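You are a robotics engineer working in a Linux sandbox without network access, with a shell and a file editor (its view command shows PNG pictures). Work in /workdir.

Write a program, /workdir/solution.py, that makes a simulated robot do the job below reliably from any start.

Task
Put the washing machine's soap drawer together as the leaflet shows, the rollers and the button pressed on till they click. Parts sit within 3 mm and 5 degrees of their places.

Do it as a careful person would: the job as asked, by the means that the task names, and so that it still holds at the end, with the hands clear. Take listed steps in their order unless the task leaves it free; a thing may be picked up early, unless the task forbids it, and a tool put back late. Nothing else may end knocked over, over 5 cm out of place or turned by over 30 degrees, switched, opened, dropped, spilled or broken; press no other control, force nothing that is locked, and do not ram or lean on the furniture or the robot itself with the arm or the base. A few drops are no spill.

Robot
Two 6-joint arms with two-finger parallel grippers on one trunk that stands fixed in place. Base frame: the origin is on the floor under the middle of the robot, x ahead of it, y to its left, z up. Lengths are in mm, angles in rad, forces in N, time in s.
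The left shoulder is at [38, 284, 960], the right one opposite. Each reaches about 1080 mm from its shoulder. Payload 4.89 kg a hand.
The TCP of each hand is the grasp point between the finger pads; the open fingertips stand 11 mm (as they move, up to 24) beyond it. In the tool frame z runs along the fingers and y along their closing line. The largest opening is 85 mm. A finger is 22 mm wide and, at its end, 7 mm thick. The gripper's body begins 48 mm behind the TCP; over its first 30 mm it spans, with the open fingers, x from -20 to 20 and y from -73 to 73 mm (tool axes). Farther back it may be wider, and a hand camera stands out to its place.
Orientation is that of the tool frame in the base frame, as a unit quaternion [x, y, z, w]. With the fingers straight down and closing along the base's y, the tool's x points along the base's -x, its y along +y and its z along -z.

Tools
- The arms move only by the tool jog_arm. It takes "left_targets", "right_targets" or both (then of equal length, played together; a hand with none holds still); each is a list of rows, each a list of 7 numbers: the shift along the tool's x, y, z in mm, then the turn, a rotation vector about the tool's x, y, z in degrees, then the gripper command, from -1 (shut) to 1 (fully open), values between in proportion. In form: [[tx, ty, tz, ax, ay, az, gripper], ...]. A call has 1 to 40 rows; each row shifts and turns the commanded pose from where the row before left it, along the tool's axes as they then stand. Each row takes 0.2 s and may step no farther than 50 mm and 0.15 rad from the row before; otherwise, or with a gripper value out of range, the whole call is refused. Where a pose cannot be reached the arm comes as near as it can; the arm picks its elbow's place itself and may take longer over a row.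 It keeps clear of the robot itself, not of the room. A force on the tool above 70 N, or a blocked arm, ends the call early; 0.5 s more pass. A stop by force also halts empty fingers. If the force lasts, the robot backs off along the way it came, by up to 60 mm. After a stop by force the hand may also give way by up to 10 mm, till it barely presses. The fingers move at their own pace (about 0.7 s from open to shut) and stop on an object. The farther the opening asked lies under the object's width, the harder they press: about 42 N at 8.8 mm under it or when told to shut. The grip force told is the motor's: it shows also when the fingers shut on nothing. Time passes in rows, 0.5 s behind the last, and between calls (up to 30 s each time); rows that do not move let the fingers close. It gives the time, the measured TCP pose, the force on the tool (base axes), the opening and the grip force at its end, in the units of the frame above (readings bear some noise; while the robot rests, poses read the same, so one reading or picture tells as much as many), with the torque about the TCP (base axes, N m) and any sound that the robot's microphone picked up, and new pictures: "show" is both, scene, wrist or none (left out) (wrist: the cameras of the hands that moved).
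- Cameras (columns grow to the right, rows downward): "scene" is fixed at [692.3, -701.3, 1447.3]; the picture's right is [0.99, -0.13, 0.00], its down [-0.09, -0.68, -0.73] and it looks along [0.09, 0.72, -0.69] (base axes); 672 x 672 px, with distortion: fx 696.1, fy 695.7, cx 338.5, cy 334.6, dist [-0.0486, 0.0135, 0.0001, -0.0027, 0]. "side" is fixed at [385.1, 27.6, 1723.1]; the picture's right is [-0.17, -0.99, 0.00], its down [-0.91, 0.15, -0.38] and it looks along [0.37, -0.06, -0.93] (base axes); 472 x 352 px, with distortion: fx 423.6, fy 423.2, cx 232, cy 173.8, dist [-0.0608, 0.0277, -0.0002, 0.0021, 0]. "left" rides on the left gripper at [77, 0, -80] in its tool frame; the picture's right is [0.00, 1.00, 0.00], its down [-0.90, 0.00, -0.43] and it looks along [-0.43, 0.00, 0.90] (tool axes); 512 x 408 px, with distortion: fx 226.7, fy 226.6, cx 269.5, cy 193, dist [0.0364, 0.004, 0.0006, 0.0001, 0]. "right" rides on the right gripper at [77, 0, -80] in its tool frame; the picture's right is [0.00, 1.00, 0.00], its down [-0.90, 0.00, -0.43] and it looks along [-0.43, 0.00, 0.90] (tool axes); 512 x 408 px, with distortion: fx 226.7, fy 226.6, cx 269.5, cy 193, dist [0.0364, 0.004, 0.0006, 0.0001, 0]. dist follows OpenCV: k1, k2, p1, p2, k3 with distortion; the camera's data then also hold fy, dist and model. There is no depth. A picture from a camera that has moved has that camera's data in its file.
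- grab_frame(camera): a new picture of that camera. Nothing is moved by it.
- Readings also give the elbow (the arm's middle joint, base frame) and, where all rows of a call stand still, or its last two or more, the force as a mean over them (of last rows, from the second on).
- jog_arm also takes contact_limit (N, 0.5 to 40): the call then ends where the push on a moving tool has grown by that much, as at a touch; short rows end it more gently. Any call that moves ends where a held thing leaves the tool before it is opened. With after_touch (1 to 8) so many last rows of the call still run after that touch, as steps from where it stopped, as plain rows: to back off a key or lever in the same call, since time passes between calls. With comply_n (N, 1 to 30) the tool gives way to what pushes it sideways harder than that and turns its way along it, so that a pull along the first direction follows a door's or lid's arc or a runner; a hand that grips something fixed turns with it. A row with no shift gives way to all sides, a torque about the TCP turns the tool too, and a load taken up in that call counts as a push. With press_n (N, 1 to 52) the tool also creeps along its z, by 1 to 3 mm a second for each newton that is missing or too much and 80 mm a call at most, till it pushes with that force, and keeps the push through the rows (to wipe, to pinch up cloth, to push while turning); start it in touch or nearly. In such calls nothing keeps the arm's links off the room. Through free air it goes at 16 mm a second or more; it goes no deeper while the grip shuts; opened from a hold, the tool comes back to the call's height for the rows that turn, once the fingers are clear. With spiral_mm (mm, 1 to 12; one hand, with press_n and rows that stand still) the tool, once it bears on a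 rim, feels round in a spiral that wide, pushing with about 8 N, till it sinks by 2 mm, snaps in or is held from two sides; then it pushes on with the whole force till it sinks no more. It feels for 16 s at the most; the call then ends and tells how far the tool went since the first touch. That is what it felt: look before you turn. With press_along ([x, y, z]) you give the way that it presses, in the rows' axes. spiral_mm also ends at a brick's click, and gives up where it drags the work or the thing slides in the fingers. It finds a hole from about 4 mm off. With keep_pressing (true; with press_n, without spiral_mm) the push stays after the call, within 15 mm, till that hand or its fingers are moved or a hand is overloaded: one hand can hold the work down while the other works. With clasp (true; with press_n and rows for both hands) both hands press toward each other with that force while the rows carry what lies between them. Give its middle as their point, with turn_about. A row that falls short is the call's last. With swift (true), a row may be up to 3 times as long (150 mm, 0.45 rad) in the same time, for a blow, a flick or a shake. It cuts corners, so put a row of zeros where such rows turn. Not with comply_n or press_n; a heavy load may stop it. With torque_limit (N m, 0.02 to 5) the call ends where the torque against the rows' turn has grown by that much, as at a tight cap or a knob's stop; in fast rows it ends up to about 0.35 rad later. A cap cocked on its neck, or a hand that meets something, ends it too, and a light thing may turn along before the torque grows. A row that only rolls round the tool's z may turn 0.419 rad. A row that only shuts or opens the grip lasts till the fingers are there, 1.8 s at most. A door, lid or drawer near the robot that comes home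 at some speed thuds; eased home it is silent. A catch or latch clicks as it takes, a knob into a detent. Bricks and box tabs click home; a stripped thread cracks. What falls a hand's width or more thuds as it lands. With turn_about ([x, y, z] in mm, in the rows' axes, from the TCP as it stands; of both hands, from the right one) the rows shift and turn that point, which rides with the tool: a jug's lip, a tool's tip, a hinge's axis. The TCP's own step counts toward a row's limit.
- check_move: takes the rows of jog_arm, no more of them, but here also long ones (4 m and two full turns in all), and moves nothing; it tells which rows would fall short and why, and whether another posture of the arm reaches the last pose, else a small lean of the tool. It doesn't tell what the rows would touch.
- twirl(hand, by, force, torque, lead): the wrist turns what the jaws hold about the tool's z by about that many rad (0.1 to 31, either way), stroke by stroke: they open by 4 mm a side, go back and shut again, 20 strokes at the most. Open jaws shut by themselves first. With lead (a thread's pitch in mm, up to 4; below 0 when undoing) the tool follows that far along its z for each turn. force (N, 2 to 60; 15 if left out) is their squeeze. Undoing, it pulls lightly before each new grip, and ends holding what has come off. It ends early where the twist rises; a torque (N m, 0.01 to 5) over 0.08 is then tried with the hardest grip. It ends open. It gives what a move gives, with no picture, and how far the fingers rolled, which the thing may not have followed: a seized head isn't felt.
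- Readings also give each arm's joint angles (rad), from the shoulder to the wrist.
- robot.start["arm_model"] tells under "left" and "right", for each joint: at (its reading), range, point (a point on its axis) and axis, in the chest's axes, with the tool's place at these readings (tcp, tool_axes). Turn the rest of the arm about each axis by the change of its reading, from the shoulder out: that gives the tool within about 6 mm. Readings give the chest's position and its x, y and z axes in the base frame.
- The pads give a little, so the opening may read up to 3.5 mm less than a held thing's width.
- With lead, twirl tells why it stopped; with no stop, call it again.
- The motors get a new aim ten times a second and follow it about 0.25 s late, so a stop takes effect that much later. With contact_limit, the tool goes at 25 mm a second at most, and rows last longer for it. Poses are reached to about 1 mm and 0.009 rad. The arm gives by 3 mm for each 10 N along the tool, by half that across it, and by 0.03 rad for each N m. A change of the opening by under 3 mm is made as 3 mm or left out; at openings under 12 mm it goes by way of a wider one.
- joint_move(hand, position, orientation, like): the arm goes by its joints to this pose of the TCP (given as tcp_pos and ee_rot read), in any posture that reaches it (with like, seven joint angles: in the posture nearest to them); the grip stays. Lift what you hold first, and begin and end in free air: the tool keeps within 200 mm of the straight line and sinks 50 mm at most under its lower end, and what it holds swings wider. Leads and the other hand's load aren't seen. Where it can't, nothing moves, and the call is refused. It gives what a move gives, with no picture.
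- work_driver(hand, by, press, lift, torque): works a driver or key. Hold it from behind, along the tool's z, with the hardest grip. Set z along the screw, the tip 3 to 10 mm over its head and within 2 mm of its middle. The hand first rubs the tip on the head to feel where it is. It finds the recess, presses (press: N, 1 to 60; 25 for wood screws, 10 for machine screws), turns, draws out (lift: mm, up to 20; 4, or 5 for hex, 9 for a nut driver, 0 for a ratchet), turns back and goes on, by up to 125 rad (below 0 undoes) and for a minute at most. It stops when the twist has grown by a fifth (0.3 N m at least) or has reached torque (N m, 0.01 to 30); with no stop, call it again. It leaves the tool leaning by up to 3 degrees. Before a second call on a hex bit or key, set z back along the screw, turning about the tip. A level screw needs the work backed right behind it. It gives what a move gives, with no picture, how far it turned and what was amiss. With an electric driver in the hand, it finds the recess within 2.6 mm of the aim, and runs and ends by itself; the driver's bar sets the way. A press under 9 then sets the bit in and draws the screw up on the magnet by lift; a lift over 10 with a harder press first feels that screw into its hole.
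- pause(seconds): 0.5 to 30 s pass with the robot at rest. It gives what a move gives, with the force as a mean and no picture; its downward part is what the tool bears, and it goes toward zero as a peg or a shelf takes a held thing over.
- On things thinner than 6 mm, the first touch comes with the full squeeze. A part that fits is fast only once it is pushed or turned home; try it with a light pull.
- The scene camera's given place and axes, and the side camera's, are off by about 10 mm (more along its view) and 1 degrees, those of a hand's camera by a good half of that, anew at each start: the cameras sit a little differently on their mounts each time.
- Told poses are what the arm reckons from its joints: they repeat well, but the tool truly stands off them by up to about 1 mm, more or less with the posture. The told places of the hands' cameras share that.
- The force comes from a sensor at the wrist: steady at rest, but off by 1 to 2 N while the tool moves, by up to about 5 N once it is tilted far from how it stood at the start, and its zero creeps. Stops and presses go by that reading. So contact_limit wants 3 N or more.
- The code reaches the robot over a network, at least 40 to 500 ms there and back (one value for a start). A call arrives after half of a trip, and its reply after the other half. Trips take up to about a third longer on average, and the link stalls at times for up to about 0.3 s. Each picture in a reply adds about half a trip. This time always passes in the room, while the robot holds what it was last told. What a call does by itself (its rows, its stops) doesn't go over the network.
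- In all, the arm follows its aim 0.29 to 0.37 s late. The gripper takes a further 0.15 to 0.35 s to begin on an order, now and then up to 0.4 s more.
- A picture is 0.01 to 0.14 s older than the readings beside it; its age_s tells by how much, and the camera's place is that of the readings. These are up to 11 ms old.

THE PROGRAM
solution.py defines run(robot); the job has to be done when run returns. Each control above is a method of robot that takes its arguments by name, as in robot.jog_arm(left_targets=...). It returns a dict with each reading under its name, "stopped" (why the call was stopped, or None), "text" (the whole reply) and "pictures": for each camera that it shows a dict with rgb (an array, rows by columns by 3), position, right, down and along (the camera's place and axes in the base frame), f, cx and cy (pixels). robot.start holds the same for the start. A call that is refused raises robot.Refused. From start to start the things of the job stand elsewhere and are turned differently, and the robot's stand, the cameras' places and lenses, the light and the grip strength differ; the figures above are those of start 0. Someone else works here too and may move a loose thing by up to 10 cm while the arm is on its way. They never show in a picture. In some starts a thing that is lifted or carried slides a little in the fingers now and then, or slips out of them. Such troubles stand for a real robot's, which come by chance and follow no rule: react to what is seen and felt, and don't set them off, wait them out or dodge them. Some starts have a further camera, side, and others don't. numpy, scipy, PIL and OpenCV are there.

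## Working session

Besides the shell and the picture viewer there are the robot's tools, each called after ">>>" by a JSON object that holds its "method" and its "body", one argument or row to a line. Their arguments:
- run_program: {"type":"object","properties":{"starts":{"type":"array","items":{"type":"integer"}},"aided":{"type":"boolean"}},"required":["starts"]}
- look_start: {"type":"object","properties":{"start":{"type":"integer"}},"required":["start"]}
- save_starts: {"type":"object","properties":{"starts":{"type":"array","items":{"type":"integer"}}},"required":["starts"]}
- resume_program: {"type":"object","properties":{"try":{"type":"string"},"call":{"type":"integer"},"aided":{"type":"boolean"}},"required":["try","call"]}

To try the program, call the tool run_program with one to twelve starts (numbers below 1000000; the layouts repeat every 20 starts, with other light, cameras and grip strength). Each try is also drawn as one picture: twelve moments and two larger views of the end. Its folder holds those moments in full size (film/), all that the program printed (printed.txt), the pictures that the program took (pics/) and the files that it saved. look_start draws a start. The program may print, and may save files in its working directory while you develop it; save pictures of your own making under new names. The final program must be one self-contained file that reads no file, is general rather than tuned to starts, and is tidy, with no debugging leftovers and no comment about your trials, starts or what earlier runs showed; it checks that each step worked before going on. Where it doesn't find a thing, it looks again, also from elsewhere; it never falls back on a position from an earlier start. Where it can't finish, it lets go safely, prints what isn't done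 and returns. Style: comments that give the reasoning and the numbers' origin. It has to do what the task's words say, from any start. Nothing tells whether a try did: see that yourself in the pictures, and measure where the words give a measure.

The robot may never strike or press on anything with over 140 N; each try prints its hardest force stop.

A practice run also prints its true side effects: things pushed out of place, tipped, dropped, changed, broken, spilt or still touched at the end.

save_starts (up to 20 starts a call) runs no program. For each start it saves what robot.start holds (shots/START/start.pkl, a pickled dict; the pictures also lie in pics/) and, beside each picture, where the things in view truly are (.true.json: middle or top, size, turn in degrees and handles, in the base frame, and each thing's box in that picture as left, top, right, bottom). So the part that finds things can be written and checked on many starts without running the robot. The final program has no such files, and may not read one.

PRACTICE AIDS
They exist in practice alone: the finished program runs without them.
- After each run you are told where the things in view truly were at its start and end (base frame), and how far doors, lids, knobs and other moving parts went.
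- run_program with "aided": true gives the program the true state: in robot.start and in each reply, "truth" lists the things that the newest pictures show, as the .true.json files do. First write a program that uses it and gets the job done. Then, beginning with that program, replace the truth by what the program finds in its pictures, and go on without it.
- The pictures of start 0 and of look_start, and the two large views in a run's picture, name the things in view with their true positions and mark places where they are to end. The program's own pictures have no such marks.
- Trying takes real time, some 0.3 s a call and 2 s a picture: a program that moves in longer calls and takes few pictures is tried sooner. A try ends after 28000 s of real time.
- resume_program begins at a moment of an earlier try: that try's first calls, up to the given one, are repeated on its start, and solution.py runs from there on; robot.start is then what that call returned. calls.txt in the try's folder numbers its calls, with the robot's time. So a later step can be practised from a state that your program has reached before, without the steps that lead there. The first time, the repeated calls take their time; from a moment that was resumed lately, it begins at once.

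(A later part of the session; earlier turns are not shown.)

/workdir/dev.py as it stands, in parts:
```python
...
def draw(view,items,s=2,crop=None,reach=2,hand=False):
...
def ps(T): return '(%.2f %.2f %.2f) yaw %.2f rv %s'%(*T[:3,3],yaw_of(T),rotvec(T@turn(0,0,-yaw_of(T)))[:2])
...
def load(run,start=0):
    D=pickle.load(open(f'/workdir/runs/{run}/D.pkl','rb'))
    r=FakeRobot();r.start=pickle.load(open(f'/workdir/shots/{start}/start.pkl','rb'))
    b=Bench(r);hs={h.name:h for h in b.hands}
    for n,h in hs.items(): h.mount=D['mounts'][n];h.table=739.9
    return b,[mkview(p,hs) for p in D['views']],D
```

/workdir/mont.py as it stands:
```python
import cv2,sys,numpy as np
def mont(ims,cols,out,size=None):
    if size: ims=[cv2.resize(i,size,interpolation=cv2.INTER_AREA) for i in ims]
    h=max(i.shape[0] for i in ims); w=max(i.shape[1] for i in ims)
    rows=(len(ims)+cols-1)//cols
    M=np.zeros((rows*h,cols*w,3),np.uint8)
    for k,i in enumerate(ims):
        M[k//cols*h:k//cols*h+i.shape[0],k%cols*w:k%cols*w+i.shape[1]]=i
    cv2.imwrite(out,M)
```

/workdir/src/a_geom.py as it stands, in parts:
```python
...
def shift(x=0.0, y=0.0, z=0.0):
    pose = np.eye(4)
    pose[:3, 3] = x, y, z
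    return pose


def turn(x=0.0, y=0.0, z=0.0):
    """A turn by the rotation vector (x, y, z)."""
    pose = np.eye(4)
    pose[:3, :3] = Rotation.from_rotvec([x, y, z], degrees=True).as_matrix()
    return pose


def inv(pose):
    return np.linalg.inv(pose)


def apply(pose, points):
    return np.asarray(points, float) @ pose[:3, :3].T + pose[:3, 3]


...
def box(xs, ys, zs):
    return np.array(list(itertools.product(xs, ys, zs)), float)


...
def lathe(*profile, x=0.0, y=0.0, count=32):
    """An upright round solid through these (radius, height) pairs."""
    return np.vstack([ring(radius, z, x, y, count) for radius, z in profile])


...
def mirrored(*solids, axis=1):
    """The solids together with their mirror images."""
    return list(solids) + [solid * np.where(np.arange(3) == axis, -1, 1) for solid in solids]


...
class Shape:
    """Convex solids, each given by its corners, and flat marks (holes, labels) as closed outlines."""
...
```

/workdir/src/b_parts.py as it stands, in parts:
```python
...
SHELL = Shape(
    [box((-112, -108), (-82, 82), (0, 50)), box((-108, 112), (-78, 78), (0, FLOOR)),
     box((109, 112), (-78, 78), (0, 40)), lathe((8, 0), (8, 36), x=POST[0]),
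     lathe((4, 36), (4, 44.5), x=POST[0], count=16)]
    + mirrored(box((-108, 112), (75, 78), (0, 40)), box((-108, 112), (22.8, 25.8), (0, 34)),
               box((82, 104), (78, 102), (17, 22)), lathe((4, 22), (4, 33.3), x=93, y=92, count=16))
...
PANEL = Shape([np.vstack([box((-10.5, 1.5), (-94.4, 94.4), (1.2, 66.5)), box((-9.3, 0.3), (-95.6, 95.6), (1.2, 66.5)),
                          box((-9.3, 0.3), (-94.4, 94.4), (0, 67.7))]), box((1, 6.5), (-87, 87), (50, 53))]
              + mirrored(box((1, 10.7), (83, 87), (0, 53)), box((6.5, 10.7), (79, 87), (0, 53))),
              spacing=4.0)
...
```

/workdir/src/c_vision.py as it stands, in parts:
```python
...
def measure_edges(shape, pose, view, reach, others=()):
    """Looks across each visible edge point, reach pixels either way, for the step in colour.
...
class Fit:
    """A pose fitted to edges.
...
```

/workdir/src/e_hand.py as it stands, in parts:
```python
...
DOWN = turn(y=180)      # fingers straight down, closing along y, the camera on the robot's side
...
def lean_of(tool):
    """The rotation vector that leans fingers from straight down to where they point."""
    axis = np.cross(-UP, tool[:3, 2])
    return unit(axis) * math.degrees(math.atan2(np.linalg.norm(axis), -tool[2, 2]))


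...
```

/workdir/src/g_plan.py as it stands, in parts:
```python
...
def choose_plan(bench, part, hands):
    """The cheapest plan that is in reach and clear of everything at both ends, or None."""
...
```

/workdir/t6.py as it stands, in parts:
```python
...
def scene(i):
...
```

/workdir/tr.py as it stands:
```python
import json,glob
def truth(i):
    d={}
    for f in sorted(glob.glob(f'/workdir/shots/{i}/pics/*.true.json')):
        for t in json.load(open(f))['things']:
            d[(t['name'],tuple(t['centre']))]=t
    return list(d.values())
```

```bash
cd /workdir && cat t6.py t5.py sv.py; python - <<'E'
import json,glob
f=sorted(glob.glob('shots/12/pics/*.true.json')+glob.glob('shots/12/*.true.json'))
print(f)
d=json.load(open(f[0]))
print(json.dumps(d)[:3000])
E
```

```text
from dev import *
from tr import truth
def scene(i):
    r=FakeRobot();r.start=pickle.load(open(f'/workdir/shots/{i}/start.pkl','rb'));b=Bench(r);T=truth(i)
    def pose(t,shape): return shift(*t['centre'])@turn(z=t['yaw']+90)@shift(*-shape.middle)
    get=lambda w:[t for t in T if all(x in t['name'] for x in w.split())]
    b.shell.pose=pose(get('shell')[0],SHELL)
    for n,s in (('cup',tray(120,100)),('panel tray',tray(110,110))):
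        for t in get(n): b.trays.append((s,shift(*t['centre'][:2],740)@turn(z=t['yaw']+90)))
    for p,w,k in zip(b.parts,['pink insert','blue insert','tube','tube','pink cover','blue cover','comb','flap','roller','roller','button','front panel'],[0,0,0,1,0,0,0,0,0,1,0,0]):
        p.pose=pose(get(w)[k],p.shape)
        if p.shape is COVER: p.pose[2,3]+=.5
    return b
if __name__=='__main__':
  for i in map(int,sys.argv[1:]):
    b=scene(i);t0=time.time();s=''
    for p in b.parts:
        pl=choose_plan(b,p,b.hands)
        if pl is None: s+=' | %s NONE'%p.name
        else:
            tip=apply(pl.grasp,box((-11,11),(0,),(tip_of(pl.width),)))[:,2].min()
            s+=' | %s%s w%d p%.0f z%.0f s%.0f c%.1f y%.0f,%.0f'%(p.name[0]+p.name.split()[-1][:2],pl.hand.name[0].upper(),pl.width,np.linalg.norm(lean_of(pl.grasp)),tip,pl.short,pl.cost,heading_of(p.pose@pl.pick_turn@pl.grasp),heading_of(p.host.pose@pl.seat@pl.grasp))
        p.pose=p.host.pose@p.seat;p.fitted=True
    print(i,'%.0fs'%(time.time()-t0),s)
from dev import *
import dev
from tr import truth
def note(tag,name,F):
    p=[p for p in b.parts if p.name==name][0];s=''
    for m_,q,c,n,pose in F:
        m=apply(pose,p.shape.middle);t=min(T,key=lambda t:np.linalg.norm(m-t['centre']))
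        s+=' | %.2f q%.2f c%.2f n%d %s %s y%.0f t%.0f'%(m_,q,c,n,t['name'][-6:],(m-t['centre']).round(0),(yaw_of(pose)-t['yaw']+90)%360-180,tilt_of(pose))
    print('%-18s'%name,s)
dev.note=note
for run in sys.argv[1:]:
    i=int(run.split('start')[1])%20;b,V,D=load(run,i);b.shell.pose=D.get('shell0',D['shell']);T=truth(i)
    V=[V[k] for k in ((0,1,2,3,12,13,14,15) if run[:3]=="006" else (0,1,2,3,4,13,14,15,16,17))];t0=time.time()
    b.find_loose(V);print(run,time.time()-t0,[ps(p) for s,p in b.trays])
import sys,pickle,cv2,numpy as np
from mont import mont
D=pickle.load(open(f'/workdir/runs/{sys.argv[1]}/D.pkl','rb'));ks=list(map(int,sys.argv[3:]));s=float(sys.argv[2])
ims=[cv2.putText(cv2.resize(np.ascontiguousarray(D['views'][k]['rgb'][::-1,::-1,::-1]),None,fx=s,fy=s,interpolation=cv2.INTER_CUBIC),str(k),(5,30),0,1,(0,0,255),2) for k in ks]
mont(ims,max(1,min(len(ks),int(2000/(512*s)))),'/workdir/v/a.png')
['shots/12/pics/000_left.true.json', 'shots/12/pics/000_right.true.json', 'shots/12/pics/000_scene.true.json', 'shots/12/pics/000_side.true.json']
{"time_s": 0.0, "things": [{"name": "soap drawer shell", "centre": [729.0, 17.0, 765.0], "size": [204.0, 224.0, 50.0], "yaw": -91.0, "tilt": 0, "foot_top_z": [740.0, 790.0], "box": [62, 149, 203, 265]}, {"name": "blue softener insert", "centre": [814.0, 219.0, 766.0], "size": [44.0, 56.0, 44.0], "yaw": -86.0, "tilt": 0, "foot_top_z": [744.0, 788.0], "box": [236, 229, 262, 265]}, {"name": "white siphon tube", "centre": [656.0, 208.0, 774.0], "size": [16.0, 16.0, 60.0], "yaw": -86.0, "tilt": 0, "foot_top_z": [744.0, 804.0], "box": [232, 168, 245, 188]}, {"name": "blue softener cover", "centre": [726.0, 213.0, 750.0], "size": [44.0, 56.0, 13.0], "yaw": -86.0, "tilt": 0, "foot_top_z": [744.0, 757.0], "box": [232, 193, 258, 221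]}, {"name": "pink bleach insert", "centre": [807.0, 309.0, 766.0], "size": [44.0, 56.0, 44.0], "yaw": -86.0, "tilt": 0, "foot_top_z": [744.0, 788.0], "box": [281, 227, 306, 263]}, {"name": "white siphon tube", "centre": [650.0, 298.0, 774.0], "size": [16.0, 16.0, 60.0], "yaw": -86.0, "tilt": 0, "foot_top_z": [744.0, 804.0], "box": [285, 164, 296, 185]}, {"name": "pink bleach cover", "centre": [731.0, 322.0, 750.0], "size": [44.0, 56.0, 13.0], "yaw": -4.0, "tilt": 0, "foot_top_z": [744.0, 757.0], "box": [286, 197, 317, 220]}, {"name": "blue liquid flap", "centre": [759.0, -283.0, 772.0], "size": [48.0, 4.0, 56.0], "yaw": -82.0, "tilt": 0, "foot_top_z": [744.0, 800.0], "box": [-7, 219, 6, 226]}, {"name": "grey prewash comb", "centre": [746.0, -184.0, 772.0], "size": [48.0, 4.0, 56.0], "yaw": -82.0, "tilt": 0, "foot_top_z": [744.0, 800.0], "box": [8, 213, 57, 233]}, {"name": "white front panel", "centre": [821.0, -225.0, 778.0], "size": [192.0, 21.0, 68.0], "yaw": -82.0, "tilt": 0, "foot_top_z": [744.0, 812.0], "box": [-8, 236, 84, 270]}, {"name": "black guide roller", "centre": [685.0, -182.0, 751.0], "size": [18.0, 18.0, 15.0], "yaw": -82.0, "tilt": 0, "foot_top_z": [744.0, 759.0], "box": [17, 182, 36, 194]}, {"name": "black guide roller", "centre": [701.0, -301.0, 751.0], "size": [18.0, 18.0, 15.0], "yaw": -82.0, "tilt": 0, "foot_top_z": [744.0, 759.0]}, {"name": "orange release button", "centre": [693.0, -242.0, 752.0], "size": [22.0, 22.0, 16.0], "yaw": -82.0, "tilt": 0, "foot_top_z": [744.0, 760.0], "box": [-6, 185, 5, 199]}, {"name": "panel tray", "centre": [753.0, -234.0, 749.0], "size": [220.0, 220.0, 18.0], "yaw": -82.0, "tilt": 0, "foot_top_z": [740.0, 758.0], "box": [-8, 158, 98, 262]}, {"name": "cup tray", "centre": [737.0, 259.0, 746.0], "size": [200.0, 240.0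, 12.0], "yaw": -86.0, "tilt": 0, "foot_top_z": [740.0, 752.0], "box": [208, 148, 320, 260]}]}
```

View /workdir/runs/011_start12/film.png

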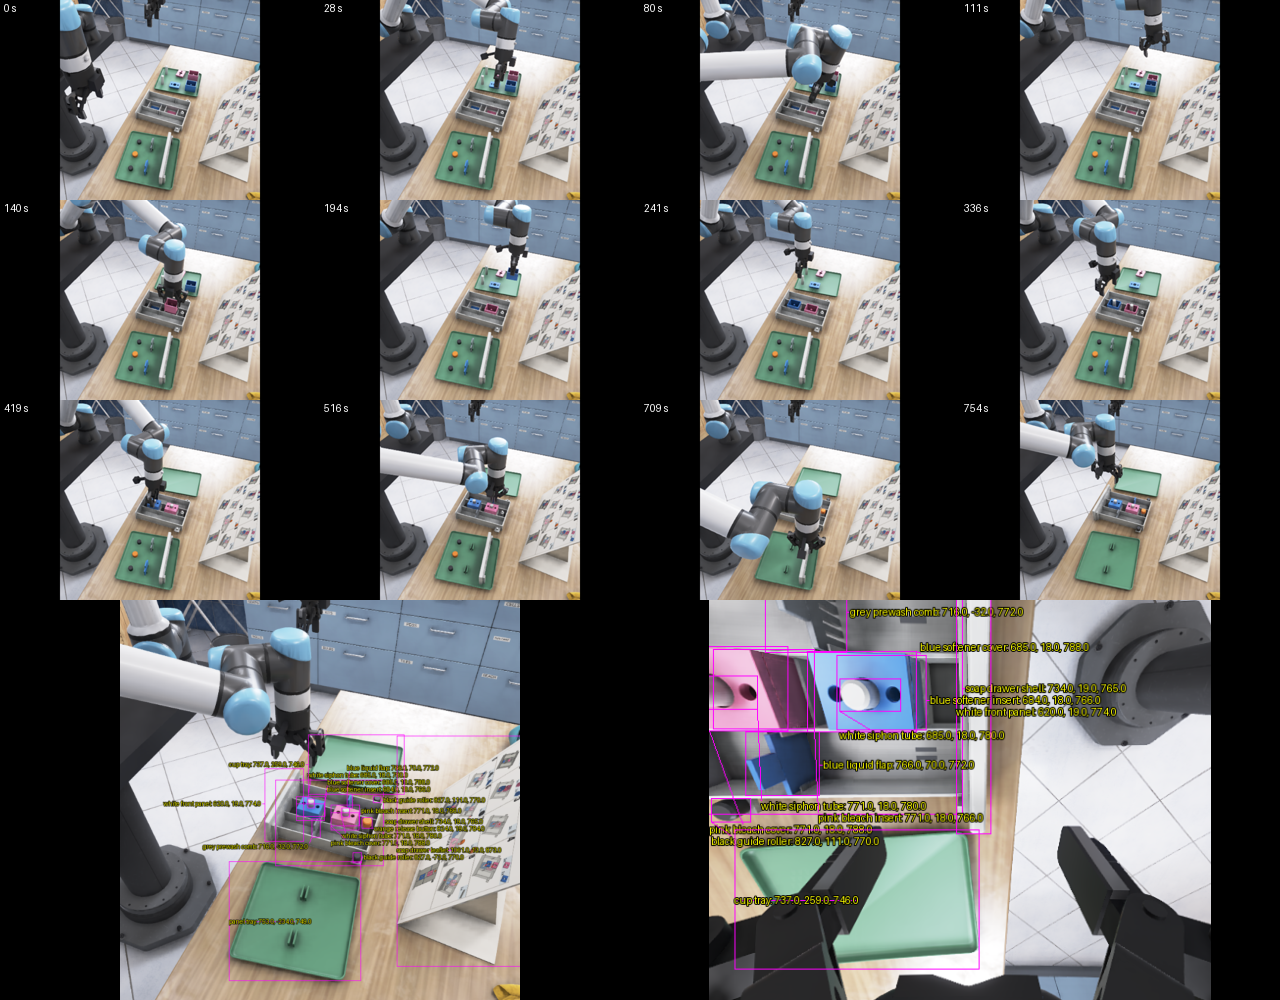

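```bash
cd /workdir && ls v | head -50; ls runs/011_start12/film; ls runs/011_start12/pics | head; ls start0/pics; nproc; free -g
```

```text
a.png
a2.png
b.png
c.png
00_0s.png
01_28s.png
02_80s.png
03_111s.png
04_140s.png
05_194s.png
06_241s.png
07_336s.png
08_419s.png
09_516s.png
10_709s.png
11_754s.png
041_right.json
041_right.png
044_left.json
044_left.png
045_left.json
045_left.png
046_left.json
046_left.png
048_left.json
048_left.png
000_left.json
000_left.png
000_right.json
000_right.png
000_scene.json
000_scene.png
000_side.json
000_side.png
2
               total        used        free      shared  buff/cache   available
Mem:               3           0           3           0           0           3
Swap:              0           0           0
```

```bash
cd /workdir && cat > t7.py <<'E'
from dev import *
b,V,D=load('011_start12',12)
S=pickle.load(open('runs/011_start12/S.pkl','rb'))[349]
pose=S['parts'][-1][0]
print(ps(pose))
f=Fit(PANEL,pose,[V[100],V[101]],(4,4,3,.05,.05,2));print(f.quality,ps(f.pose))
true=shift(821,-225,778)@turn(z=8)@shift(*-PANEL.middle);print(ps(true))
ims=[draw(V[100],[(PANEL,true)],s=3,crop=900),draw(V[101],[(PANEL,true)],s=3,crop=900)]
sh=Fit(SHELL,D['shell'],[V[106],V[107]],(3,3,1,.15,.15,1.5)).pose;print(ps(sh))
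ims+=[draw(V[k],[(PANEL,sh@shift(x=-114)),(SHELL,sh)],s=3,crop=900) for k in (106,107)]
mont(ims,2,'v/a.png')
E
python t7.py
```

```text
(820.94 -223.79 744.24) yaw 7.68 rv [ 0.01 -0.01]
0.6435845213849287 (820.23 -223.47 746.43) yaw 7.71 rv [ 0.02 -0.01]
(820.90 -225.01 744.15) yaw 8.00 rv [0. 0.]
(734.07 19.00 740.52) yaw -0.03 rv [-0.03  0.03]
```

View /workdir/v/a.png

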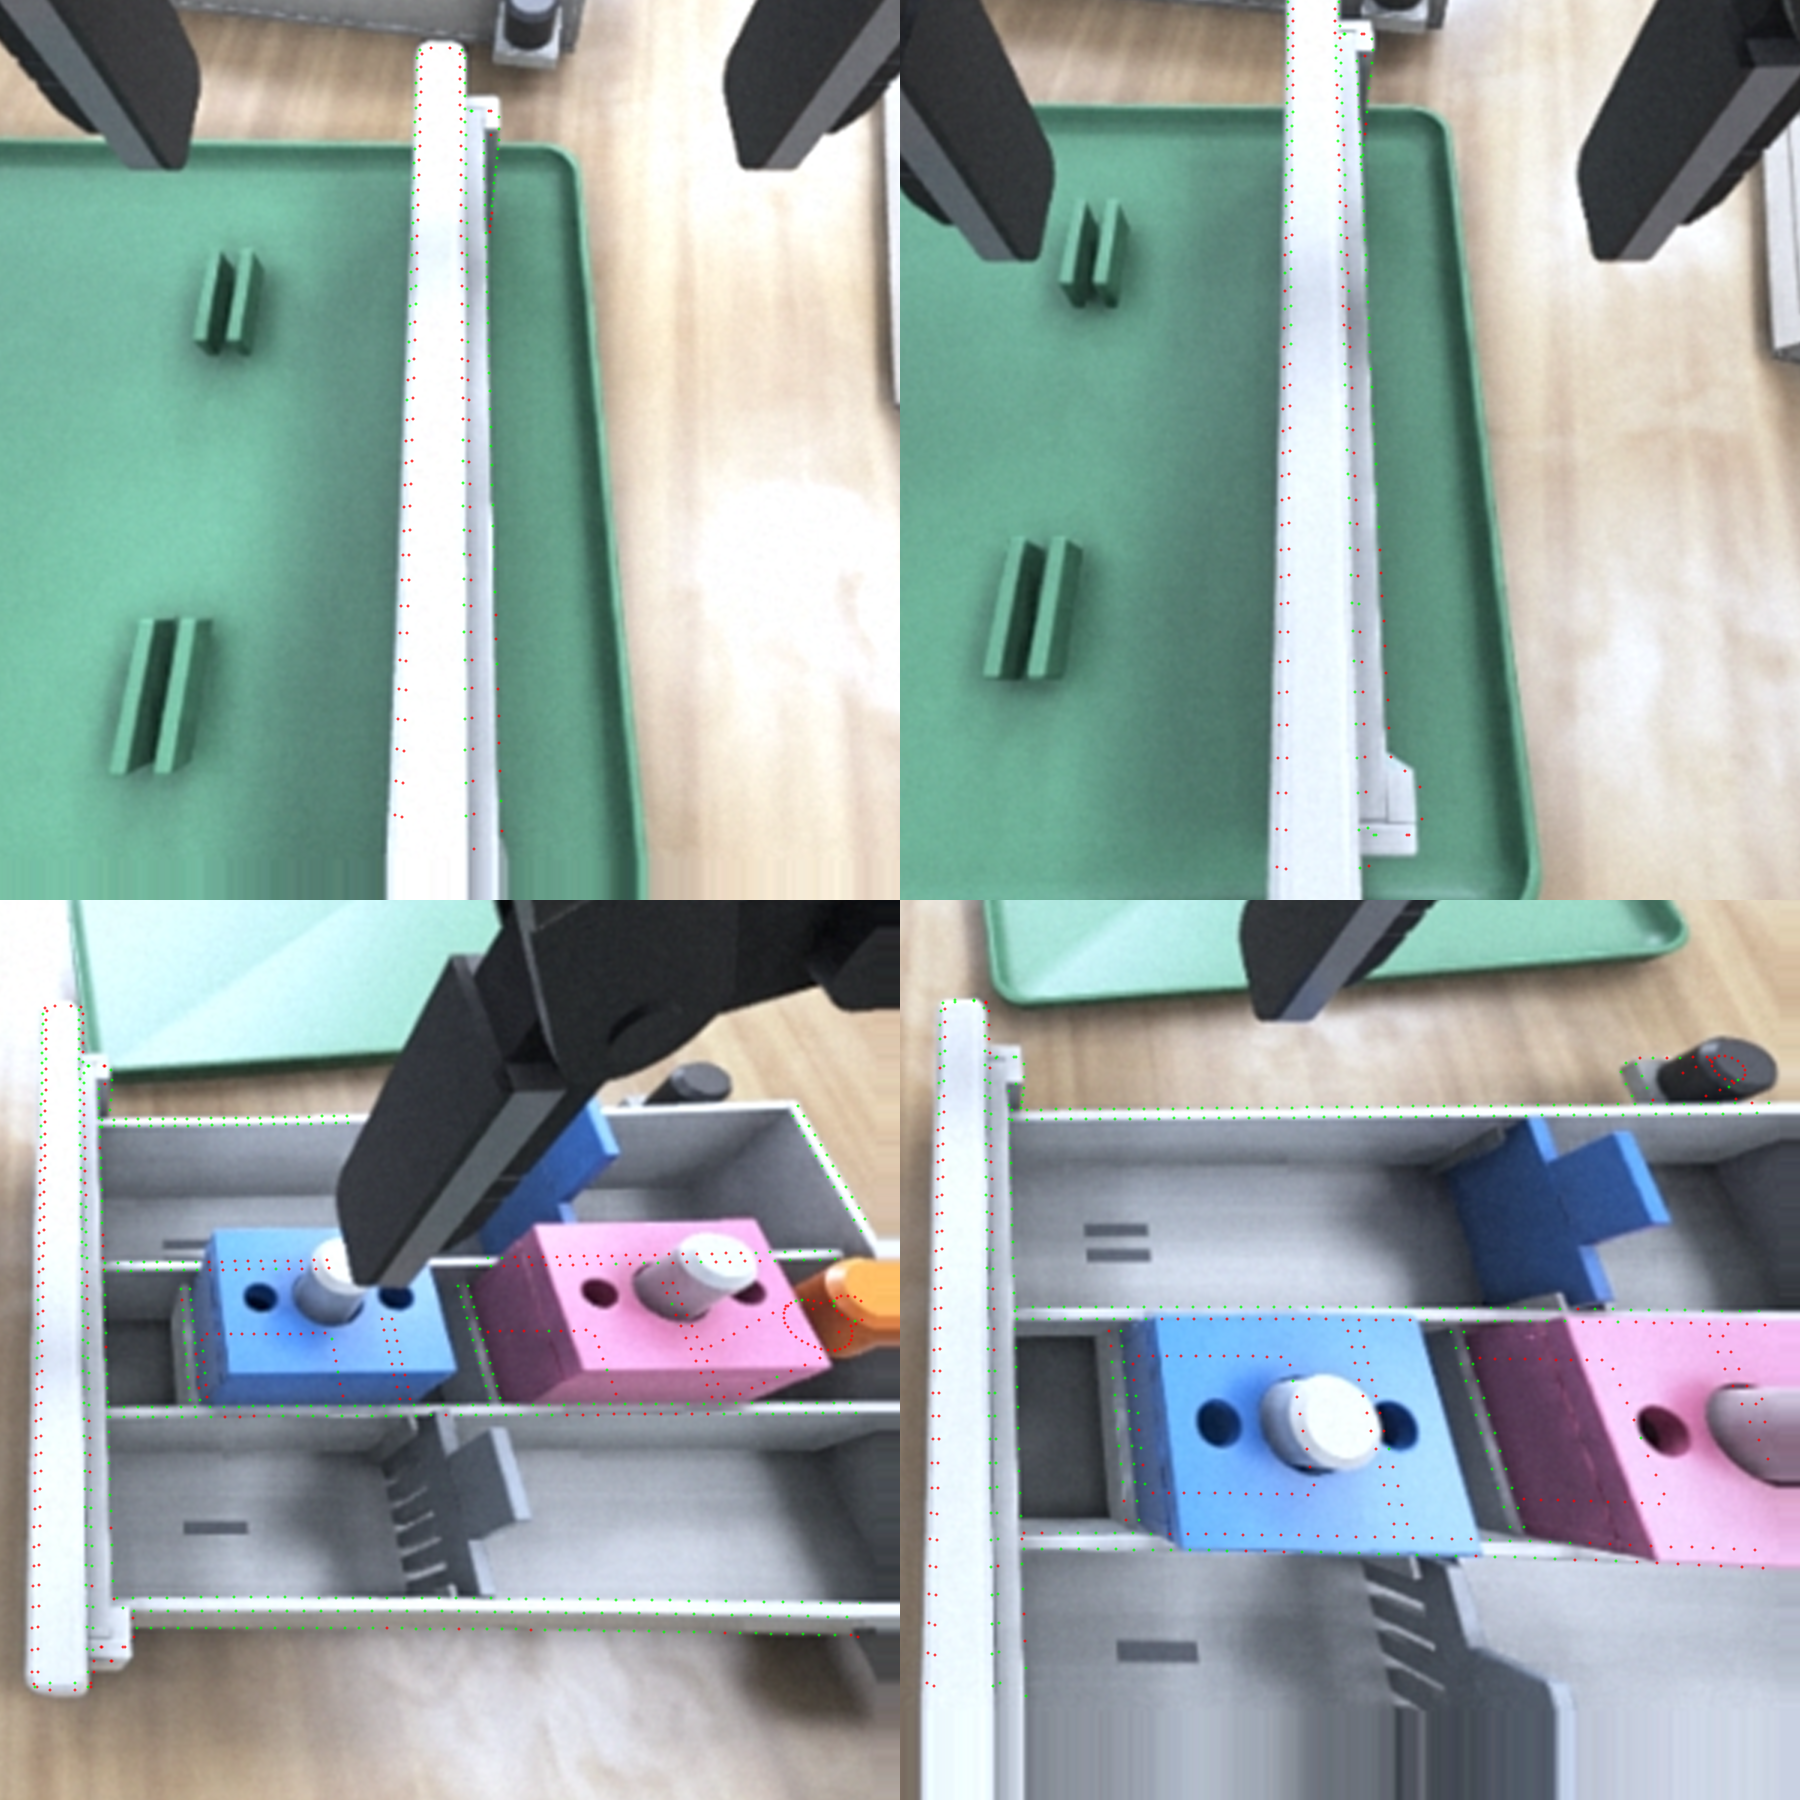

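```bash
cd /workdir && cat > t7.py <<'E'
from dev import *
b,V,D=load('011_start12',12)
def rounded(xs,ys,zs,radius):
    ball=lathe(*[(radius*math.cos(a),radius*math.sin(a)) for a in np.radians([-78.75,-56.25,-33.75,-11.25,11.25,33.75,56.25,78.75])],count=16)
    ball=apply(turn(z=11.25),ball);ball*=radius/ball.max(0)
    core=box(*[(lo+radius,hi-radius) for lo,hi in (xs,ys,zs)])
    return (core[:,None]+ball).reshape(-1,3)
true=shift(821,-225,744)@turn(z=8)
sh=Fit(SHELL,D['shell'],[V[106],V[107]],(3,3,1,.15,.15,1.5)).pose
for r in (1.5,2,3,4):
  for ch in (0,):
    t0=time.time()
    P=Shape([rounded((-10.5,1.5),(-96,96),(0,68),r),box((1, 6.5), (-87, 87), (50, 53))]
              + mirrored(box((1, 10.5), (83, 87), (0, 53)), box((6.5, 10.5), (79, 87), (0, 53))),spacing=4.0)
    print(r,time.time()-t0,len(P.points),len(P.skin),[len(p) for p in P.planes])
    f=Fit(P,true,[V[100],V[101]],(4,4,3,.05,.05,2));print('  tray',f.quality,f.count,ps(inv(true)@f.pose))
    seat=sh@shift(x=-114)
    f=Fit(P,seat,[V[106],V[107]],(2,2,4,3,3,3),(6,3,2),[(SHELL,sh)]);print('  seat',f.quality,f.count,ps(inv(seat)@f.pose))
    g=shift(-4.5,0,78.5)@turn(z=90)@DOWN
    for k in (102,103,104,105):
        v=V[k];f=Fit(P,v.tool@inv(g),[v],(1.5, 0.7, 1.5, 1, 2, 0.7),(6,3,2),axes=v.tool[:3,:3]);print('  hand',f.quality,f.count,ps(inv(v.tool@inv(g))@f.pose), ps(inv(seat)@f.pose) if k==105 else '')
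    if r==3:
        ims=[draw(V[100],[(P,true)],s=3,crop=900),draw(V[101],[(P,true)],s=3,crop=900),draw(V[106],[(P,seat)],s=3,crop=900),draw(V[102],[(P,V[102].tool@inv(g))],s=3,crop=900)]
mont(ims,2,'v/a.png')
E
python t7.py
```

```text
1.5 0.041963815689086914 1442 814 [114, 6, 6, 6, 6, 6]
  tray 0.9298780487804879 328 (-0.58 1.26 -0.71) yaw -0.36 rv [-0.01 -0.02]
  seat 0.8504273504273504 234 (1.62 0.55 -0.75) yaw -0.01 rv [-0.29 -2.29]
  hand 0.85 100 (0.92 -0.47 -1.03) yaw -0.03 rv [-0.29 -0.92] 
  hand 0.797979797979798 99 (0.93 -0.35 -1.01) yaw -0.08 rv [-0.3  -1.13] 
  hand 0.7959183673469388 98 (0.93 -0.36 -1.18) yaw -0.04 rv [-0.33 -1.17] 
  hand 0.77 100 (1.24 0.92 -0.85) yaw -0.09 rv [ 0.74 -1.2 ] (-0.26 0.53 0.60) yaw -0.05 rv [-0.77 -0.34]
2 0.04053497314453125 1446 793 [114, 6, 6, 6, 6, 6]
  tray 0.948170731707317 328 (-0.58 1.27 0.02) yaw -0.36 rv [-0.01 -0.02]
  seat 0.8851063829787233 235 (1.42 0.33 -0.24) yaw -0.01 rv [-0.26 -2.12]
  hand 0.87 100 (0.89 -0.42 -0.84) yaw -0.05 rv [-0.26 -0.88] 
  hand 0.7857142857142857 98 (0.82 -0.05 -0.52) yaw -0.06 rv [ 0.02 -1.06] 
  hand 0.7959183673469388 98 (0.87 -0.31 -0.95) yaw -0.07 rv [-0.32 -1.1 ] 
  hand 0.7878787878787878 99 (1.20 1.10 -0.52) yaw -0.08 rv [ 0.92 -1.18] (-0.30 0.71 0.92) yaw -0.05 rv [-0.59 -0.33]
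3 0.0408177375793457 1446 793 [114, 6, 6, 6, 6, 6]
  tray 0.9634146341463414 328 (-0.60 0.63 1.09) yaw -0.35 rv [-0.   -0.02]
  seat 0.8841201716738197 233 (1.09 0.11 0.67) yaw -0.03 rv [-0.11 -1.83]
  hand 0.8910891089108911 101 (0.88 -0.25 -0.41) yaw -0.08 rv [-0.12 -0.86] 
  hand 0.797979797979798 99 (0.66 -0.15 -0.23) yaw -0.09 rv [-0.22 -0.89] 
  hand 0.8061224489795918 98 (0.69 -0.17 -0.45) yaw -0.09 rv [-0.24 -0.94] 
  hand 0.77 100 (1.05 1.19 -0.04) yaw -0.13 rv [ 0.95 -1.03] (-0.44 0.82 1.39) yaw -0.09 rv [-0.56 -0.17]
4 0.034909725189208984 1398 768 [114, 6, 6, 6, 6, 6]
  tray 0.9314641744548287 321 (-0.61 0.41 2.05) yaw -0.34 rv [-0.   -0.01]
  seat 0.8968609865470852 223 (0.75 -0.07 1.93) yaw -0.05 rv [ 0.04 -1.52]
  hand 0.8811881188118812 101 (0.83 -0.11 0.08) yaw -0.10 rv [-0.04 -0.83] 
  hand 0.8080808080808081 99 (0.53 -0.13 0.14) yaw -0.13 rv [-0.28 -0.76] 
  hand 0.8061224489795918 98 (0.46 -0.19 -0.02) yaw -0.10 rv [-0.37 -0.75] 
  hand 0.77 100 (0.92 1.39 0.51) yaw -0.15 rv [ 1.11 -0.92] (-0.56 1.04 1.94) yaw -0.12 rv [-0.4  -0.06]
```

View /workdir/v/a.png

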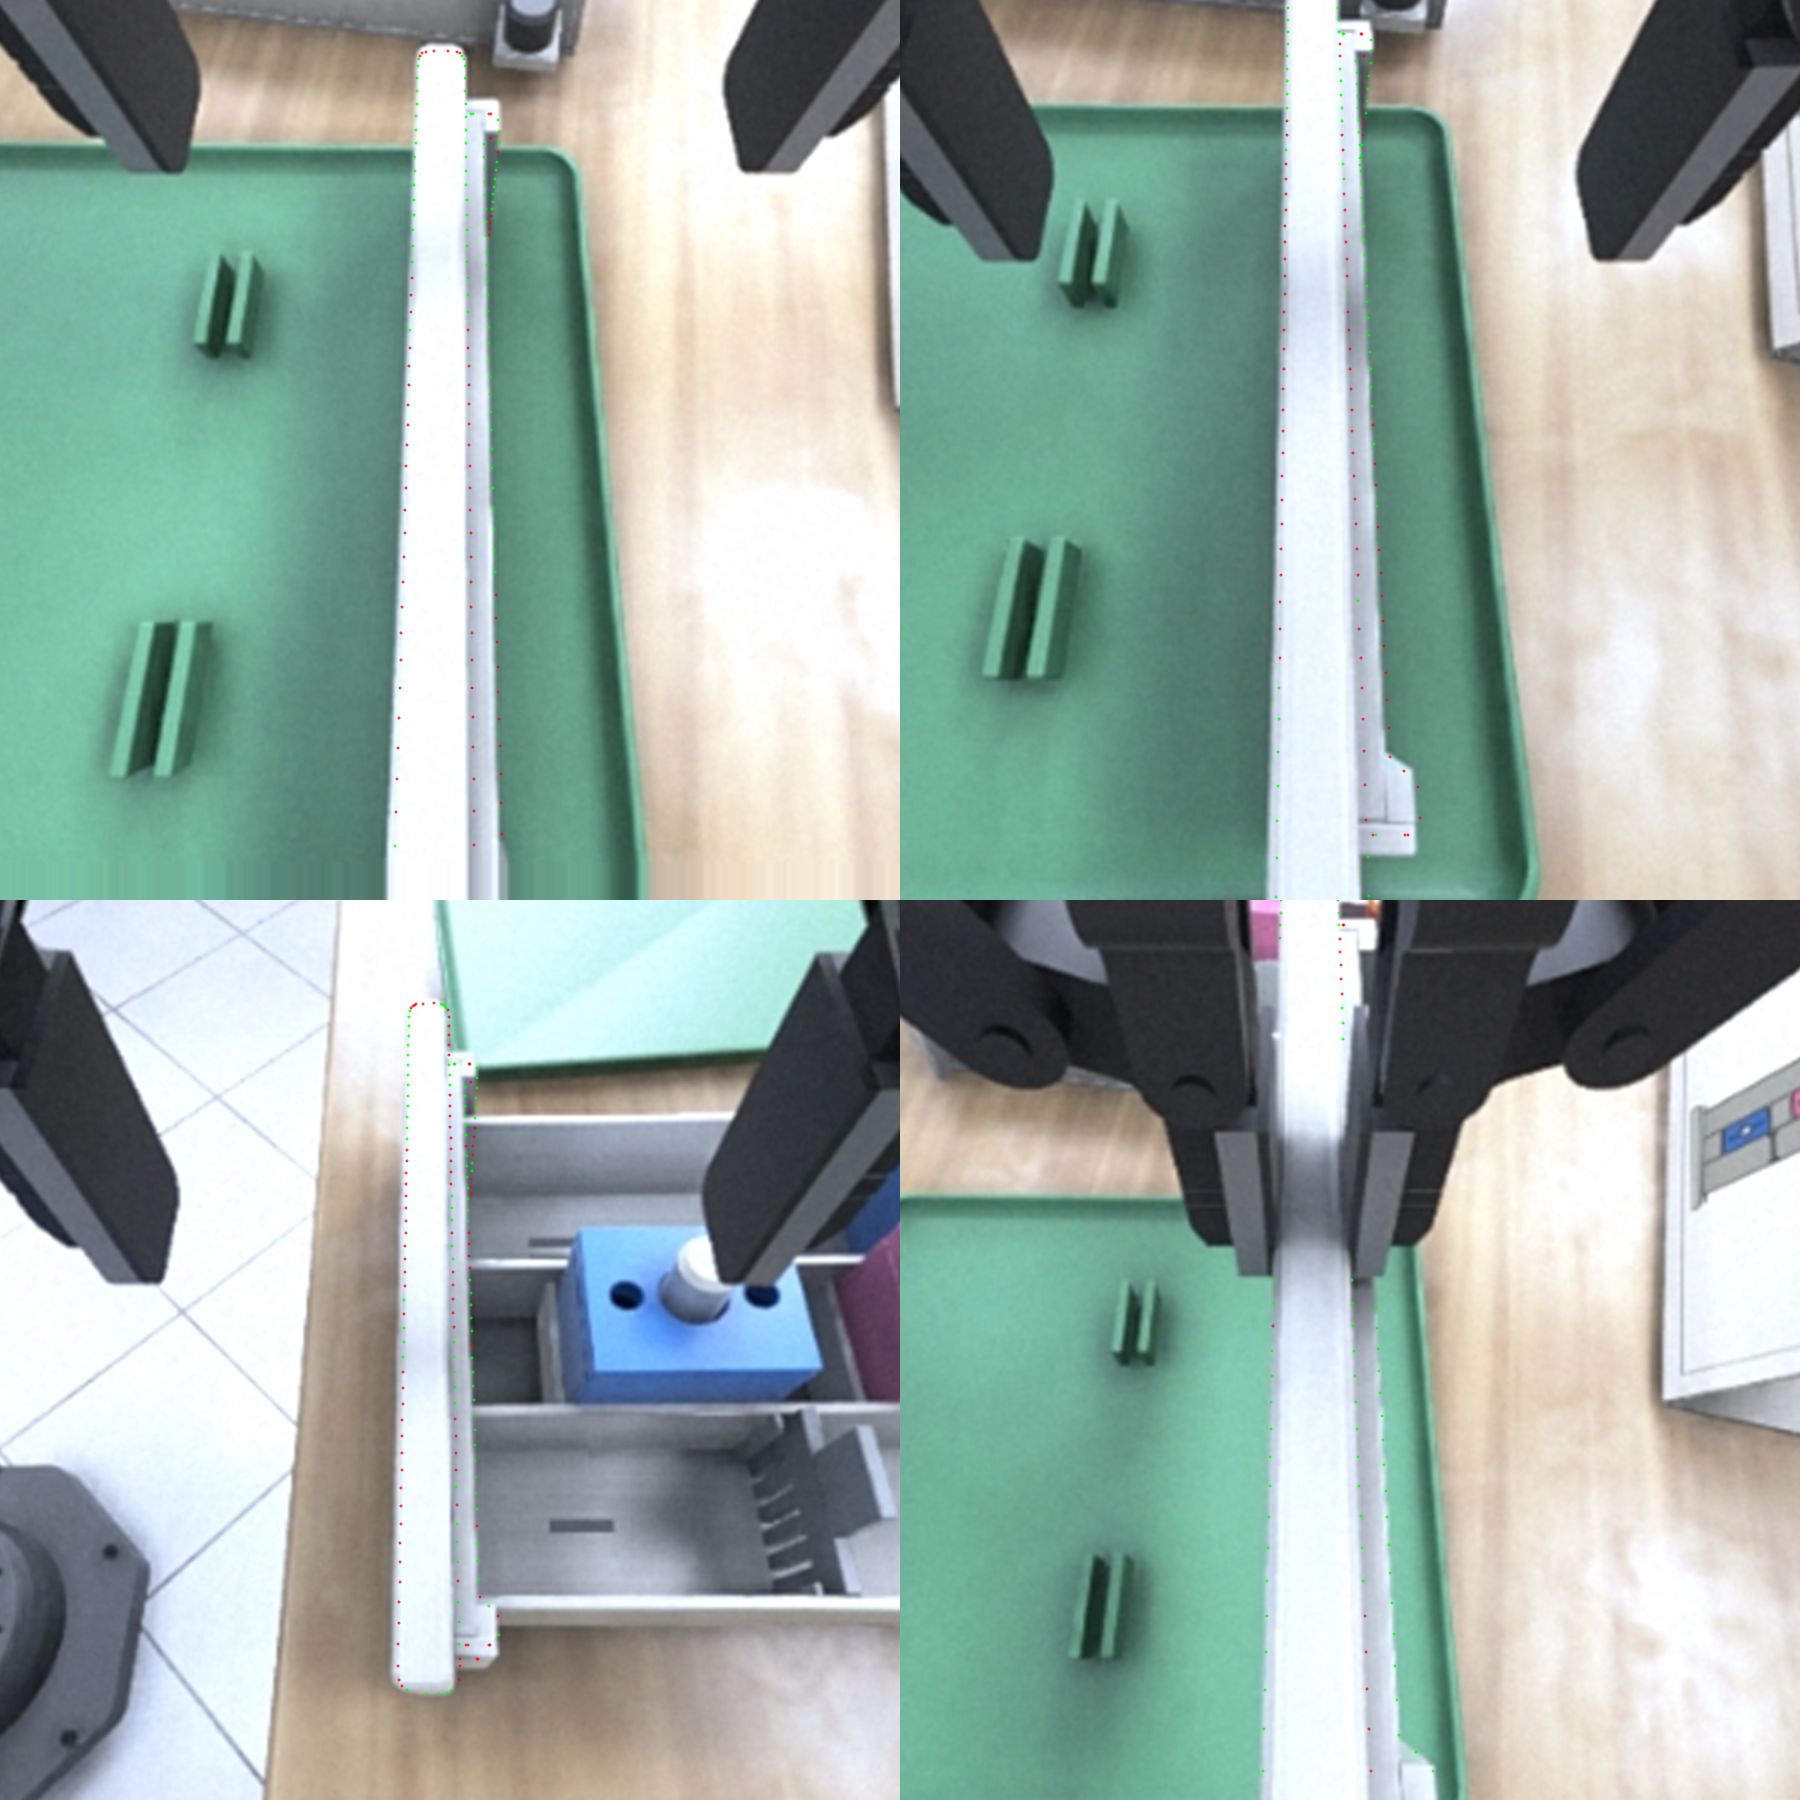

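```bash
cd /workdir && cat > t7.py <<'E'
from dev import *
b,V,D=load('011_start12',12)
def rounded(xs,ys,zs,radius):
    ball=lathe(*[(radius*math.cos(a),radius*math.sin(a)) for a in np.radians([-78.75,-56.25,-33.75,-11.25,11.25,33.75,56.25,78.75])],count=16)
    ball=apply(turn(z=11.25),ball);ball*=radius/ball.max(0)
    core=box(*[(lo+radius,hi-radius) for lo,hi in (xs,ys,zs)])
    return (core[:,None]+ball).reshape(-1,3)
true=shift(821,-225,744)@turn(z=8)
sh=Fit(SHELL,D['shell'],[V[106],V[107]],(3,3,1,.15,.15,1.5)).pose
g=shift(-4.5,0,78.5)@turn(z=90)@DOWN
def mk(p):
    r,t,lx,lz,cx,cy,cz=p
    return Shape([rounded((-4.5-t,-4.5+t),(-96,96),(0,68),r),box((1, lx), (-87, 87), (lz-3, lz))]
              + mirrored(box((1, cx), (83, cy), (0, cz)), box((6.5, cx), (79, cy), (0, cz))),spacing=4.0)
def ev(p,verbose=False):
    P=mk(p);tot=0;n=0
    for pose,views,sig,oth in ((true,[V[100],V[101]],(2,2,.3,.05,.05,1),[]),(sh@shift(x=-114),[V[106],V[107]],(2,2,.3,.05,.05,1),[(SHELL,sh)])):
        f=Fit(P,pose,views,sig,(3,2),oth)
        for v in views:
            _,_,m,h=measure_edges(P,f.pose,v,2,oth);tot+=np.where(h>5,np.minimum(m**2,1),1).sum();n+=len(m)
        if verbose:
            print(f.quality,ps(inv(pose)@f.pose))
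            f=Fit(P,pose,views,(2,2,4,3,3,3),(6,3,2),oth);print('  free',f.quality,ps(inv(pose)@f.pose))
    if verbose:
      for k in (102,103,104,105):
        v=V[k];f=Fit(P,v.tool@inv(g),[v],(1.5, 0.7, 1.5, 1, 2, 0.7),(6,3,2),axes=v.tool[:3,:3]);print('  hand',f.quality,f.count,ps(inv(v.tool@inv(g))@f.pose))
    return tot/n
p=np.array([2.5,6,6.5,53,10.5,87,53]);best=ev(p,True);print(best)
for it in range(3):
    for k in range(len(p)):
        for d in (0.5,-0.5,.2,-.2):
            q=p.copy();q[k]+=d
            e=ev(q)
            if e<best: best,p=e,q
    print(p,best)
ev(p,True)
E
python t7.py
```

```text
0.9451219512195121 (-0.59 1.19 0.18) yaw -0.35 rv [-0.   -0.02]
  free 0.9578313253012049 (0.59 1.12 0.46) yaw -0.32 rv [-0.24 -1.1 ]
0.8729096989966555 (-0.96 0.25 0.04) yaw -0.08 rv [-0.   -0.02]
  free 0.8755364806866953 (1.26 0.20 0.18) yaw -0.03 rv [-0.21 -1.97]
  hand 0.88 100 (0.94 -0.30 -0.63) yaw -0.06 rv [-0.14 -0.92]
  hand 0.7857142857142857 98 (0.75 -0.06 -0.35) yaw -0.08 rv [-0.04 -0.98]
  hand 0.8061224489795918 98 (0.78 -0.18 -0.64) yaw -0.07 rv [-0.21 -1.04]
  hand 0.78 100 (1.13 1.16 -0.27) yaw -0.10 rv [ 0.96 -1.12]
0.24069330544880801
[ 2.8  6.   7.  53.  11.  87.  53. ] 0.13286361415123304
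[ 3.  6.  7. 53. 11. 87. 53.] 0.13264269143138735
[ 3.  6.  7. 53. 11. 87. 53.] 0.13264269143138735
0.9546827794561934 (-0.75 1.36 0.21) yaw -0.32 rv [0.01 0.01]
  free 0.9607250755287009 (-1.41 1.35 0.32) yaw -0.33 rv [0.1  0.63]
0.9238410596026491 (-1.08 0.32 0.05) yaw -0.05 rv [ 0.   -0.01]
  free 0.9230769230769231 (-0.02 0.72 -0.38) yaw -0.04 rv [ 0.37 -0.99]
  hand 0.8910891089108911 101 (-0.25 -0.10 -0.94) yaw -0.11 rv [0.25 0.13]
  hand 0.7777777777777778 99 (-0.52 0.00 -0.69) yaw -0.11 rv [0.16 0.13]
  hand 0.7878787878787878 99 (-0.56 -0.03 -0.90) yaw -0.10 rv [0.1  0.14]
  hand 0.7920792079207921 101 (-0.16 1.36 -0.49) yaw -0.12 rv [1.34 0.  ]
```

```bash
cd /workdir && cat > t8.py <<'E'
from t6 import *
for i in (9,18,19,15,0,16,14,3):
  b=scene(i);s0=b.shell.pose.copy();out=[]
  for pull in (0,15,30,45):
    b=scene(i);b.shell.pose=shift(x=-pull)@s0
    for p in b.parts[:8]: p.pose=p.host.pose@p.seat;p.fitted=True
    s=''
    for p in b.parts[8:11]:
        pl=choose_plan(b,p,b.hands)
        s+=' NONE' if pl is None else ' %s p%.0f c%.1f'%(pl.hand.name[0],np.linalg.norm(lean_of(pl.grasp)),pl.cost)
    out.append(s)
  print(i,ps(s0),' |'.join(out),flush=True)
E
python t8.py; python - <<'E'
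import sys;sys.path.insert(0,'/workdir')
from tr import truth
for i in range(20):
    print(i,[(t['centre'],t['size'],t['yaw']) for t in truth(i) if 'leaflet' in t['name']])
E
```

```text
9 (853.00 -31.00 740.00) yaw -5.00 rv [0. 0.]  NONE r p16 c4.8 r p16 c3.7 | NONE r p8 c3.9 r p16 c3.3 | l p40 c8.7 r p0 c2.8 r p16 c2.9 | l p24 c6.3 r p0 c2.3 r p8 c2.7
18 (838.00 -26.00 740.00) yaw -6.00 rv [0. 0.]  NONE r p8 c3.8 r p16 c3.4 | NONE r p0 c2.7 r p16 c3.0 | l p24 c5.7 r p0 c2.3 r p8 c2.7 | l p16 c5.0 r p0 c1.9 r p8 c2.3
19 (843.00 -38.00 740.00) yaw 2.00 rv [0. 0.]  l p32 c6.8 r p32 c6.9 r p16 c3.5 | l p24 c5.3 r p16 c4.8 r p16 c3.1 | l p16 c4.5 r p0 c2.9 r p16 c2.9 | l p16 c4.0 r p0 c2.5 r p8 c2.4
15 (806.00 119.00 740.00) yaw 0.00 rv [0. 0.]  l p0 c1.9 r p32 c6.6 l p0 c1.9 | l p0 c1.9 l p8 c4.9 l p0 c1.5 | l p0 c1.9 l p8 c4.4 l p0 c1.1 | l p0 c1.9 l p0 c2.7 l p0 c1.1
0 (810.00 -39.00 740.00) yaw 1.00 rv [0. 0.]  l p16 c4.5 r p0 c2.8 r p8 c2.7 | l p8 c3.7 r p0 c2.3 r p8 c2.3 | l p8 c3.2 r p0 c1.9 r p8 c1.9 | l p8 c2.9 r p0 c1.8 r p0 c1.7
16 (794.00 123.00 740.00) yaw -2.00 rv [0. 0.]  l p0 c1.9 l p8 c4.9 l p0 c1.5 | l p0 c1.9 l p0 c3.3 l p0 c1.1 | l p0 c1.9 l p0 c2.9 l p0 c1.1 | l p0 c1.9 l p0 c2.4 l p0 c1.1
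14 (799.00 72.00 740.00) yaw 7.00 rv [0. 0.]  l p0 c1.8 r p32 c7.0 l p8 c2.0 | l p0 c1.8 r p24 c5.5 l p8 c1.9 | l p0 c1.8 r p8 c4.0 l p0 c1.7 | l p0 c1.8 r p0 c2.9 l p0 c1.6
3 (797.00 29.00 740.00) yaw 2.00 rv [0. 0.]  l p0 c2.7 r p8 c3.9 l p16 c2.9 | l p0 c2.3 r p0 c2.7 l p16 c2.9 | l p0 c2.2 r p0 c2.3 r p8 c2.5 | l p0 c2.2 r p0 c1.9 r p8 c2.2
0 []
1 []
2 []
3 []
4 []
5 []
6 []
7 [([1048.0, 78.0, 873.0], [420.0, 193.0, 265.0], -87.0)]
8 []
9 []
10 []
11 []
12 []
13 []
14 []
15 []
16 []
17 []
18 []
19 []
```

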